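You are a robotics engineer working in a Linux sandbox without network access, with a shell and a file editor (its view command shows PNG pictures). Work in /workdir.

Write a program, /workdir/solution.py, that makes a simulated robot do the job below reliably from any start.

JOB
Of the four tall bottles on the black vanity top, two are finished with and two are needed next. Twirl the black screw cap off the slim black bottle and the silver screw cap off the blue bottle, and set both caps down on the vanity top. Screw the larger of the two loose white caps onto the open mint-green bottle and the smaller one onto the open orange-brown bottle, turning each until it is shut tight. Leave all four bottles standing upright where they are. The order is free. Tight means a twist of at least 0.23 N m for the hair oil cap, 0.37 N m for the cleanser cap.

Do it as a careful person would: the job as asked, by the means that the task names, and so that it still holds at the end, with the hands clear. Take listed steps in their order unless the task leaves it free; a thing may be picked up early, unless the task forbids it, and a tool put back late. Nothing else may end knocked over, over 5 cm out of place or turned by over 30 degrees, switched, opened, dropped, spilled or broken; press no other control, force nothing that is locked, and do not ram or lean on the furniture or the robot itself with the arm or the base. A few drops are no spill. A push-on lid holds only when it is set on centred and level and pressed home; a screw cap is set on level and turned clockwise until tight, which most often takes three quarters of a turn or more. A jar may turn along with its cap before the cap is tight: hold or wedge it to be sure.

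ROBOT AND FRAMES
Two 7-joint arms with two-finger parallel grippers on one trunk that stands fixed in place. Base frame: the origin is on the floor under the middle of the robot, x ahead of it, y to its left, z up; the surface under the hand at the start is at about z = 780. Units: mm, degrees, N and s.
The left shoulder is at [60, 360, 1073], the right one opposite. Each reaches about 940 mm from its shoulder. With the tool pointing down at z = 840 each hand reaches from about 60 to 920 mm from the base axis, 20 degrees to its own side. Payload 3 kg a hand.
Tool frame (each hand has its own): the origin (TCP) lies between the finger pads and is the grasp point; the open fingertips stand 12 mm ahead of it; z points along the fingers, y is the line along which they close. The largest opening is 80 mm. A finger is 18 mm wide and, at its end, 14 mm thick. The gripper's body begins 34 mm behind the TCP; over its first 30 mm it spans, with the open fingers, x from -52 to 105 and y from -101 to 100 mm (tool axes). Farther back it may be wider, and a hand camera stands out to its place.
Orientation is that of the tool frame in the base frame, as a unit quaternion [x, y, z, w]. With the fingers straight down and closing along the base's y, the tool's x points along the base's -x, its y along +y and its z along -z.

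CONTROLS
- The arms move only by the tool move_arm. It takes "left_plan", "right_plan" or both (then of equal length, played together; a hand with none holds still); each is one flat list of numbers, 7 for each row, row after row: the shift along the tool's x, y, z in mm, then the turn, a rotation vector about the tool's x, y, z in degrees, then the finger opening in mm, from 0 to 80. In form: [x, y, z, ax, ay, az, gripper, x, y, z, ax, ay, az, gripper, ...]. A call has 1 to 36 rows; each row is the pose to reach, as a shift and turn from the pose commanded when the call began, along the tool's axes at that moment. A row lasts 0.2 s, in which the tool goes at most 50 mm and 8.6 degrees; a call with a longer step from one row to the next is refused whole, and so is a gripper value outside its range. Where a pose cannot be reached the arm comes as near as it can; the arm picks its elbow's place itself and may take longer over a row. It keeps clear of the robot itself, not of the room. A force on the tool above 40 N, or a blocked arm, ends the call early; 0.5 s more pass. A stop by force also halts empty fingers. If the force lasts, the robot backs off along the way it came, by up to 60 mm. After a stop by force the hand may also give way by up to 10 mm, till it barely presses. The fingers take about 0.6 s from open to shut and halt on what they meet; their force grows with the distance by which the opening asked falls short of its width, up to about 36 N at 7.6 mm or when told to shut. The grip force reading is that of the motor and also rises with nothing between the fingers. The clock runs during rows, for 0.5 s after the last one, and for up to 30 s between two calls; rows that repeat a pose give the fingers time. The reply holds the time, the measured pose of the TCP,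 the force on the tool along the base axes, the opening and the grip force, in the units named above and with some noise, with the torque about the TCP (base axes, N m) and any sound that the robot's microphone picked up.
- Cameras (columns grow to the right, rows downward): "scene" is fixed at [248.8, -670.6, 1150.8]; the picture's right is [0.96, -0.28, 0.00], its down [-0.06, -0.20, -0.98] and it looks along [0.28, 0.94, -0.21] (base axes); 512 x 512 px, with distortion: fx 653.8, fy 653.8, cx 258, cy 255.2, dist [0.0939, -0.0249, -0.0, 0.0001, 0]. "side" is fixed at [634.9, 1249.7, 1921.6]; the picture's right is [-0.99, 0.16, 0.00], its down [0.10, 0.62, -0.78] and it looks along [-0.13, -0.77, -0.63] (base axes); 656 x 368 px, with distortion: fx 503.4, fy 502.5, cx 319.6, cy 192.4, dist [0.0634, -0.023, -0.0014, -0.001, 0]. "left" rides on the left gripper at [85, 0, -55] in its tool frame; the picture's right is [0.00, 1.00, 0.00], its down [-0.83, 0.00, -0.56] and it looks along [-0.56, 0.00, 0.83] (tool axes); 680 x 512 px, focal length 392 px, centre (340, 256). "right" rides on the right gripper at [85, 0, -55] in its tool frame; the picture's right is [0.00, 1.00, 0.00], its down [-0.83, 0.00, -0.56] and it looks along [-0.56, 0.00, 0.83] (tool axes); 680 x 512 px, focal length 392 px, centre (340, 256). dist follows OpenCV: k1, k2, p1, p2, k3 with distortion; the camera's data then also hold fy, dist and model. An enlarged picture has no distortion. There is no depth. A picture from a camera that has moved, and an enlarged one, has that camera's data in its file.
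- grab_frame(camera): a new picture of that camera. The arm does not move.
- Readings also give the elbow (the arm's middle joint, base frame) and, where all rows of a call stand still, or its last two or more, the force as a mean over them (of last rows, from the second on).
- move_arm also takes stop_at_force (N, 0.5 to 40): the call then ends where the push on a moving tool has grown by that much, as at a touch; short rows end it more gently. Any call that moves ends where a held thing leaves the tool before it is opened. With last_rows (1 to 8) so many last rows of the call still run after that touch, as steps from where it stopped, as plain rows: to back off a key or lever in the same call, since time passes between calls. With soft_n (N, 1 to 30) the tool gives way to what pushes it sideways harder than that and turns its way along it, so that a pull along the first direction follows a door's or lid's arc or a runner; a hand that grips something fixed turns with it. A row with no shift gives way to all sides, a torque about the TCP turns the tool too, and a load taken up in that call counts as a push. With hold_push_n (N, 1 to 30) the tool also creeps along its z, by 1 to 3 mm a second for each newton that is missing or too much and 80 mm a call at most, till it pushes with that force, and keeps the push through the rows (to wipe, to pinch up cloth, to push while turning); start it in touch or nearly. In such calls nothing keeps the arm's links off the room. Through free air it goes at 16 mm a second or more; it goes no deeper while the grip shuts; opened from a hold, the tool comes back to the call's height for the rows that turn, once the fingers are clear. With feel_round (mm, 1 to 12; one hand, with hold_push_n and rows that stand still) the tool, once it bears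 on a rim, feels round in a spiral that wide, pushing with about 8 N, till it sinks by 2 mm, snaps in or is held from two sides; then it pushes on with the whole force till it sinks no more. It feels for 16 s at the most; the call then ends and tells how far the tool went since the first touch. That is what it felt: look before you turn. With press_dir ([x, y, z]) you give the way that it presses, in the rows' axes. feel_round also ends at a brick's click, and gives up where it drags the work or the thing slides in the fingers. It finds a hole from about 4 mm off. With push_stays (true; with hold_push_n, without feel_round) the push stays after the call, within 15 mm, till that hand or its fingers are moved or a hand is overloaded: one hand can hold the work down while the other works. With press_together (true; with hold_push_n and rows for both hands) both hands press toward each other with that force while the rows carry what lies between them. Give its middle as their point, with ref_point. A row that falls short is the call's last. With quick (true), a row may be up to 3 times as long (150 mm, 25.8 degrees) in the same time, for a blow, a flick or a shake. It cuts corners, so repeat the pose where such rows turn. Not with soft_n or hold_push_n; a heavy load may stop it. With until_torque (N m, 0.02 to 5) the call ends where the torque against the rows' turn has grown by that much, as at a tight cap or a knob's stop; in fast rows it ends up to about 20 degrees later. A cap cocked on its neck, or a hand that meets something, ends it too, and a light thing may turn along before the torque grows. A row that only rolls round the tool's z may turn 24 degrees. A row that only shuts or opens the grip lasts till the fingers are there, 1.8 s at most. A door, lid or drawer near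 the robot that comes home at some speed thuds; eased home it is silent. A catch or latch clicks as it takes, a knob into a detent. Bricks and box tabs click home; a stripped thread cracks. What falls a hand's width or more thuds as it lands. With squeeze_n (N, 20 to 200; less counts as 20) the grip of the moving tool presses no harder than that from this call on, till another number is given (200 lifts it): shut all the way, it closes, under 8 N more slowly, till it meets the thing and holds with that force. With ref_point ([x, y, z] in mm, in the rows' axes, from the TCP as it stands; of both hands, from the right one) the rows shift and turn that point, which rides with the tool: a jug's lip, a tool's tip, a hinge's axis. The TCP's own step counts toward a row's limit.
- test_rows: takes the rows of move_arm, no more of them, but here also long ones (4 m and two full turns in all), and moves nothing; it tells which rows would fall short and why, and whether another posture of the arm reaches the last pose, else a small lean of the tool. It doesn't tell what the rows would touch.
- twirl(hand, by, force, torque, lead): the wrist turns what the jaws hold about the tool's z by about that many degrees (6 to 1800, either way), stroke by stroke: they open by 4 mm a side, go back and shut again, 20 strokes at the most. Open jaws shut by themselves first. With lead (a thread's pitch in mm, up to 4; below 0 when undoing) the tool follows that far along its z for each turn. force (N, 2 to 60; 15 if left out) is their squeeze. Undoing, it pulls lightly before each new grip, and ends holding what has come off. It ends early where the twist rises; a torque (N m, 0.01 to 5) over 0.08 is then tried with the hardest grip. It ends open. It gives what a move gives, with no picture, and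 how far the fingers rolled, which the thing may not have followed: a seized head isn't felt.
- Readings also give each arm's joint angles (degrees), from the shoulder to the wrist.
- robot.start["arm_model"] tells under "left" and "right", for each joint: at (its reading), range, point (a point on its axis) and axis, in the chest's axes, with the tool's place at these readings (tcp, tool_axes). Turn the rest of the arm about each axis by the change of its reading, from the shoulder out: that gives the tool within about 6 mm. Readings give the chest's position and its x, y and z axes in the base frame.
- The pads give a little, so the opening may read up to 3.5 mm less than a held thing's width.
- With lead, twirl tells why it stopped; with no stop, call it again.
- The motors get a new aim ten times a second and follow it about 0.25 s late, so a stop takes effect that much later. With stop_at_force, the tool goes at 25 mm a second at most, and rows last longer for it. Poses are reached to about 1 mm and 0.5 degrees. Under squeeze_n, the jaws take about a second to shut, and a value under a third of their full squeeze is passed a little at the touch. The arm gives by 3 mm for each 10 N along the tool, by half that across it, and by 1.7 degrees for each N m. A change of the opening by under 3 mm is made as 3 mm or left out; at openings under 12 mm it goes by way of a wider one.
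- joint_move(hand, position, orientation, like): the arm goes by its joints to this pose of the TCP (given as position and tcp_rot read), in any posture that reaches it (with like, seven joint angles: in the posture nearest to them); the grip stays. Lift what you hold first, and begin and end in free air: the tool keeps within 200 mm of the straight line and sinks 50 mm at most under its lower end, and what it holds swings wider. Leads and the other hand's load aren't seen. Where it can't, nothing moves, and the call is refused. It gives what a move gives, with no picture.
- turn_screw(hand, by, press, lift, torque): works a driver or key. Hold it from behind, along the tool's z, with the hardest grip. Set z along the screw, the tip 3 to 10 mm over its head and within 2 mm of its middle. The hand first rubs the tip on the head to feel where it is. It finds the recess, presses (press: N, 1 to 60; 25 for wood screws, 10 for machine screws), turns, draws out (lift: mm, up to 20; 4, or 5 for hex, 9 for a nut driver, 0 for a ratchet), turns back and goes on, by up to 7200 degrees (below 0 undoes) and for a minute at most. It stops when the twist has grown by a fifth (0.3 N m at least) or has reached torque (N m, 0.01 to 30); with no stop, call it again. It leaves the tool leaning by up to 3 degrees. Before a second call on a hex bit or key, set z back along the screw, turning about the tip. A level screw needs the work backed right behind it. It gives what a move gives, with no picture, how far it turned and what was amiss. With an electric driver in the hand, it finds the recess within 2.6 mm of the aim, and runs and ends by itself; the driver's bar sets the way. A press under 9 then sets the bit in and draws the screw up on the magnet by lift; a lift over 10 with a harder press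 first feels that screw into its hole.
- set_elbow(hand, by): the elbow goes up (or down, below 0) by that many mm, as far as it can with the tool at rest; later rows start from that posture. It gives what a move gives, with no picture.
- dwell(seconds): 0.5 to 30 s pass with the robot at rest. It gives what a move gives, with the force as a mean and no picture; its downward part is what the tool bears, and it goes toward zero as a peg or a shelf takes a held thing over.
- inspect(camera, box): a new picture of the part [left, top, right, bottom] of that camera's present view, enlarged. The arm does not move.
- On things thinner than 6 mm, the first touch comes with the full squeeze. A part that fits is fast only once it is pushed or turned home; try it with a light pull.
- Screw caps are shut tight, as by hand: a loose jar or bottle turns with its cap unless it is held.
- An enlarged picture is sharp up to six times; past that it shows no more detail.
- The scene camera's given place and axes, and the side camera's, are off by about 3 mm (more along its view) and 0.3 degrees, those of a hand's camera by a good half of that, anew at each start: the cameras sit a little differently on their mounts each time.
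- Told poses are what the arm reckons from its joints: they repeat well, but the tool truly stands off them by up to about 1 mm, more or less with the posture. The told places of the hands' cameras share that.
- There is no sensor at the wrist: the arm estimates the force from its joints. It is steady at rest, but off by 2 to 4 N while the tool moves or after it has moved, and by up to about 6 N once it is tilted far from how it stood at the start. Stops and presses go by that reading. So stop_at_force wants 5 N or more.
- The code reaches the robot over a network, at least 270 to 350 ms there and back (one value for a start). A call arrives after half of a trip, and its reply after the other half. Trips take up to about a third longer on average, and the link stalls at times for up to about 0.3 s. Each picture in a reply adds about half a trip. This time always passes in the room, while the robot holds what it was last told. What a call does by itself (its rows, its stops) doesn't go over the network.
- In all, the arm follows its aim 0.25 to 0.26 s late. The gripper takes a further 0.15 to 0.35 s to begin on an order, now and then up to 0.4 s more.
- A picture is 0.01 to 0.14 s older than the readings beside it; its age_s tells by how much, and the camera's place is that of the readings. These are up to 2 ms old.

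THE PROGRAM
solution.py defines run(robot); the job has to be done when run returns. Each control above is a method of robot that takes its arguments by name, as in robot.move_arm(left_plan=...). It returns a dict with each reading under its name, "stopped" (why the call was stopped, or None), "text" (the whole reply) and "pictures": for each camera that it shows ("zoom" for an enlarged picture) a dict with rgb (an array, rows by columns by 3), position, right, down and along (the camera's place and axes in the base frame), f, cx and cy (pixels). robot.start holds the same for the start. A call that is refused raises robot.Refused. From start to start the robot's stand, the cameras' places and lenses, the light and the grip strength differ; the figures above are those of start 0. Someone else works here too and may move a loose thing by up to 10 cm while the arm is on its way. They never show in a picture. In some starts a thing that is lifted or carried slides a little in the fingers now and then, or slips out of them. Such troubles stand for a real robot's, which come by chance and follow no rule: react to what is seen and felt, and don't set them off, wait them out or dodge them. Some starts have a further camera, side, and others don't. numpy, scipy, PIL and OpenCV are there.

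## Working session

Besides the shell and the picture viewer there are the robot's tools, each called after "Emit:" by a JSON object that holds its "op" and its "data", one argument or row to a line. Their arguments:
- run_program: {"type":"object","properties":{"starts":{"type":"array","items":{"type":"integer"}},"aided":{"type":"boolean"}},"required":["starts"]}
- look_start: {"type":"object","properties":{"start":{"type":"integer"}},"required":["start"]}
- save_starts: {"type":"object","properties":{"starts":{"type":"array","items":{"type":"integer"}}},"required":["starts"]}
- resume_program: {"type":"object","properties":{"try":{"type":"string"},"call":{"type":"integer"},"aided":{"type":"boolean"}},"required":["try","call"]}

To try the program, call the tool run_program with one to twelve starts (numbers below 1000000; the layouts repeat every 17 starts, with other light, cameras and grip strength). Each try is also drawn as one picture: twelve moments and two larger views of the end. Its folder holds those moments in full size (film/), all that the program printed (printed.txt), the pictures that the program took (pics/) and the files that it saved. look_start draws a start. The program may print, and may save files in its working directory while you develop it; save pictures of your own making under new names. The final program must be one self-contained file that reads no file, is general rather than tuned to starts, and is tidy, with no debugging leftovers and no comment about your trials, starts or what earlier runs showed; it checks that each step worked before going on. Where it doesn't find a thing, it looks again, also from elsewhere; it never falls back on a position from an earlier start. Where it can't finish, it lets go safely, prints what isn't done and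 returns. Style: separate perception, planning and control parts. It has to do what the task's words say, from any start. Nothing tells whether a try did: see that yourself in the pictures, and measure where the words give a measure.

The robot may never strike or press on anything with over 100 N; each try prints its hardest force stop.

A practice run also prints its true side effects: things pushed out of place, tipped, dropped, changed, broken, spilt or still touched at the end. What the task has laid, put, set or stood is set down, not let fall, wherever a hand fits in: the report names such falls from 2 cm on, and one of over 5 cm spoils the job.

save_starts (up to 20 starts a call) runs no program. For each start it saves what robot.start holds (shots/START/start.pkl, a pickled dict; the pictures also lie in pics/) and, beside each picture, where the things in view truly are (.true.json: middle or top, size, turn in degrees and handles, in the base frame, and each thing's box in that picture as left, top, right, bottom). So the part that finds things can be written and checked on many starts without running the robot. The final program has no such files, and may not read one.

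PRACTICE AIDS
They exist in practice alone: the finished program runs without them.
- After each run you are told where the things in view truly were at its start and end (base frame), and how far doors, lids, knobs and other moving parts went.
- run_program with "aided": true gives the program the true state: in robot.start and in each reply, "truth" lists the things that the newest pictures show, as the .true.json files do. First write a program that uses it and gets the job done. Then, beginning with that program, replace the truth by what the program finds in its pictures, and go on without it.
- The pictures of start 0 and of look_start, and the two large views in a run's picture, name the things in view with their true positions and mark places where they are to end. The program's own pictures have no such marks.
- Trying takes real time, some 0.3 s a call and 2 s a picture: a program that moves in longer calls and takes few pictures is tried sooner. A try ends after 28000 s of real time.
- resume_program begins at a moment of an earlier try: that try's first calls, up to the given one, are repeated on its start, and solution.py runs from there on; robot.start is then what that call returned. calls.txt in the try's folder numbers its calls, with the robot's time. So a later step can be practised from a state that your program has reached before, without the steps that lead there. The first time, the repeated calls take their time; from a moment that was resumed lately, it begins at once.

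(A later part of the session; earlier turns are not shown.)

View /workdir/runs/041_start892462/film.png

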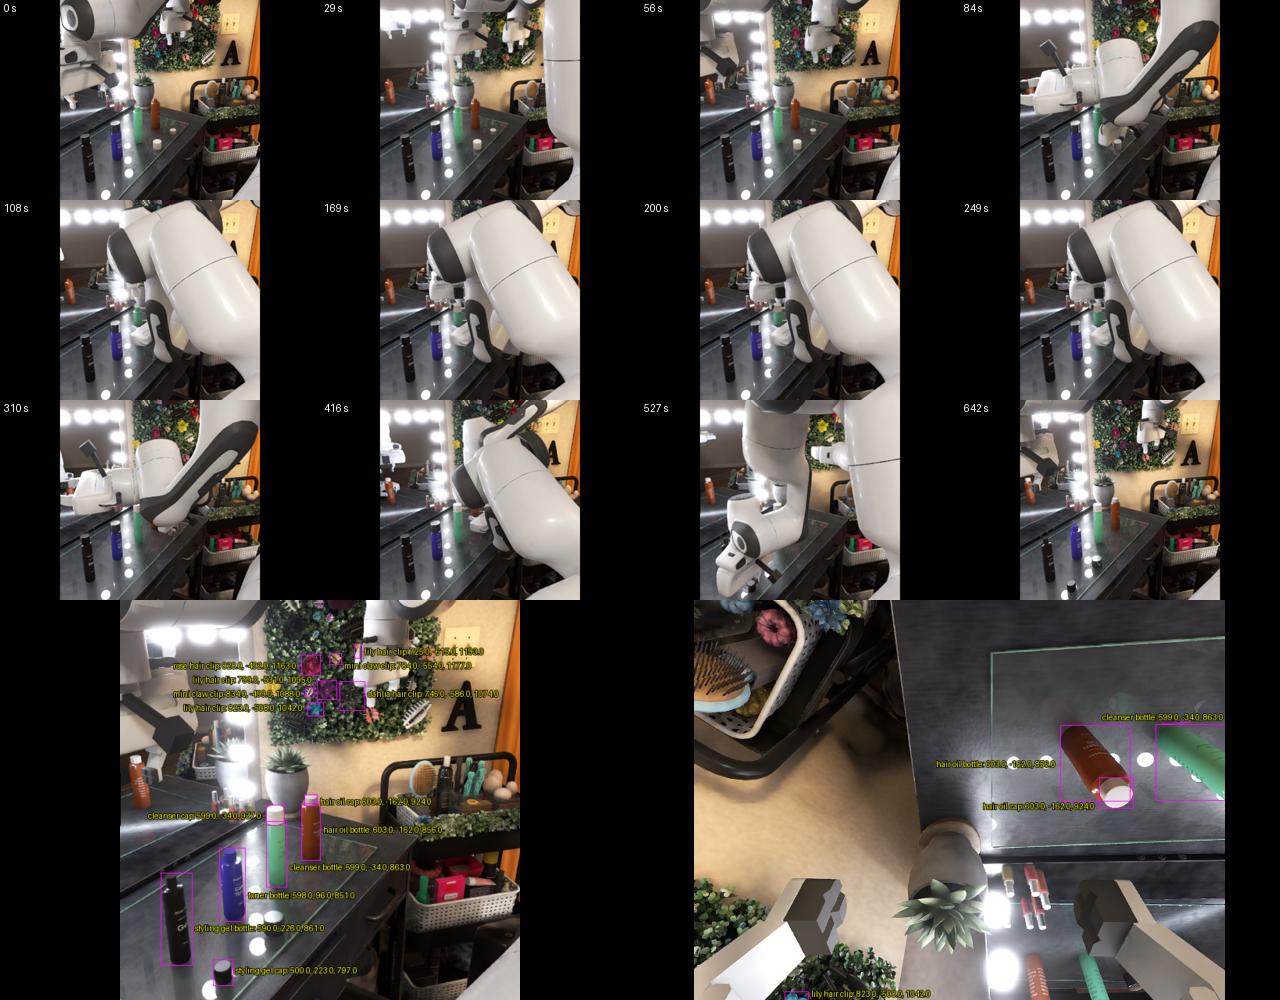

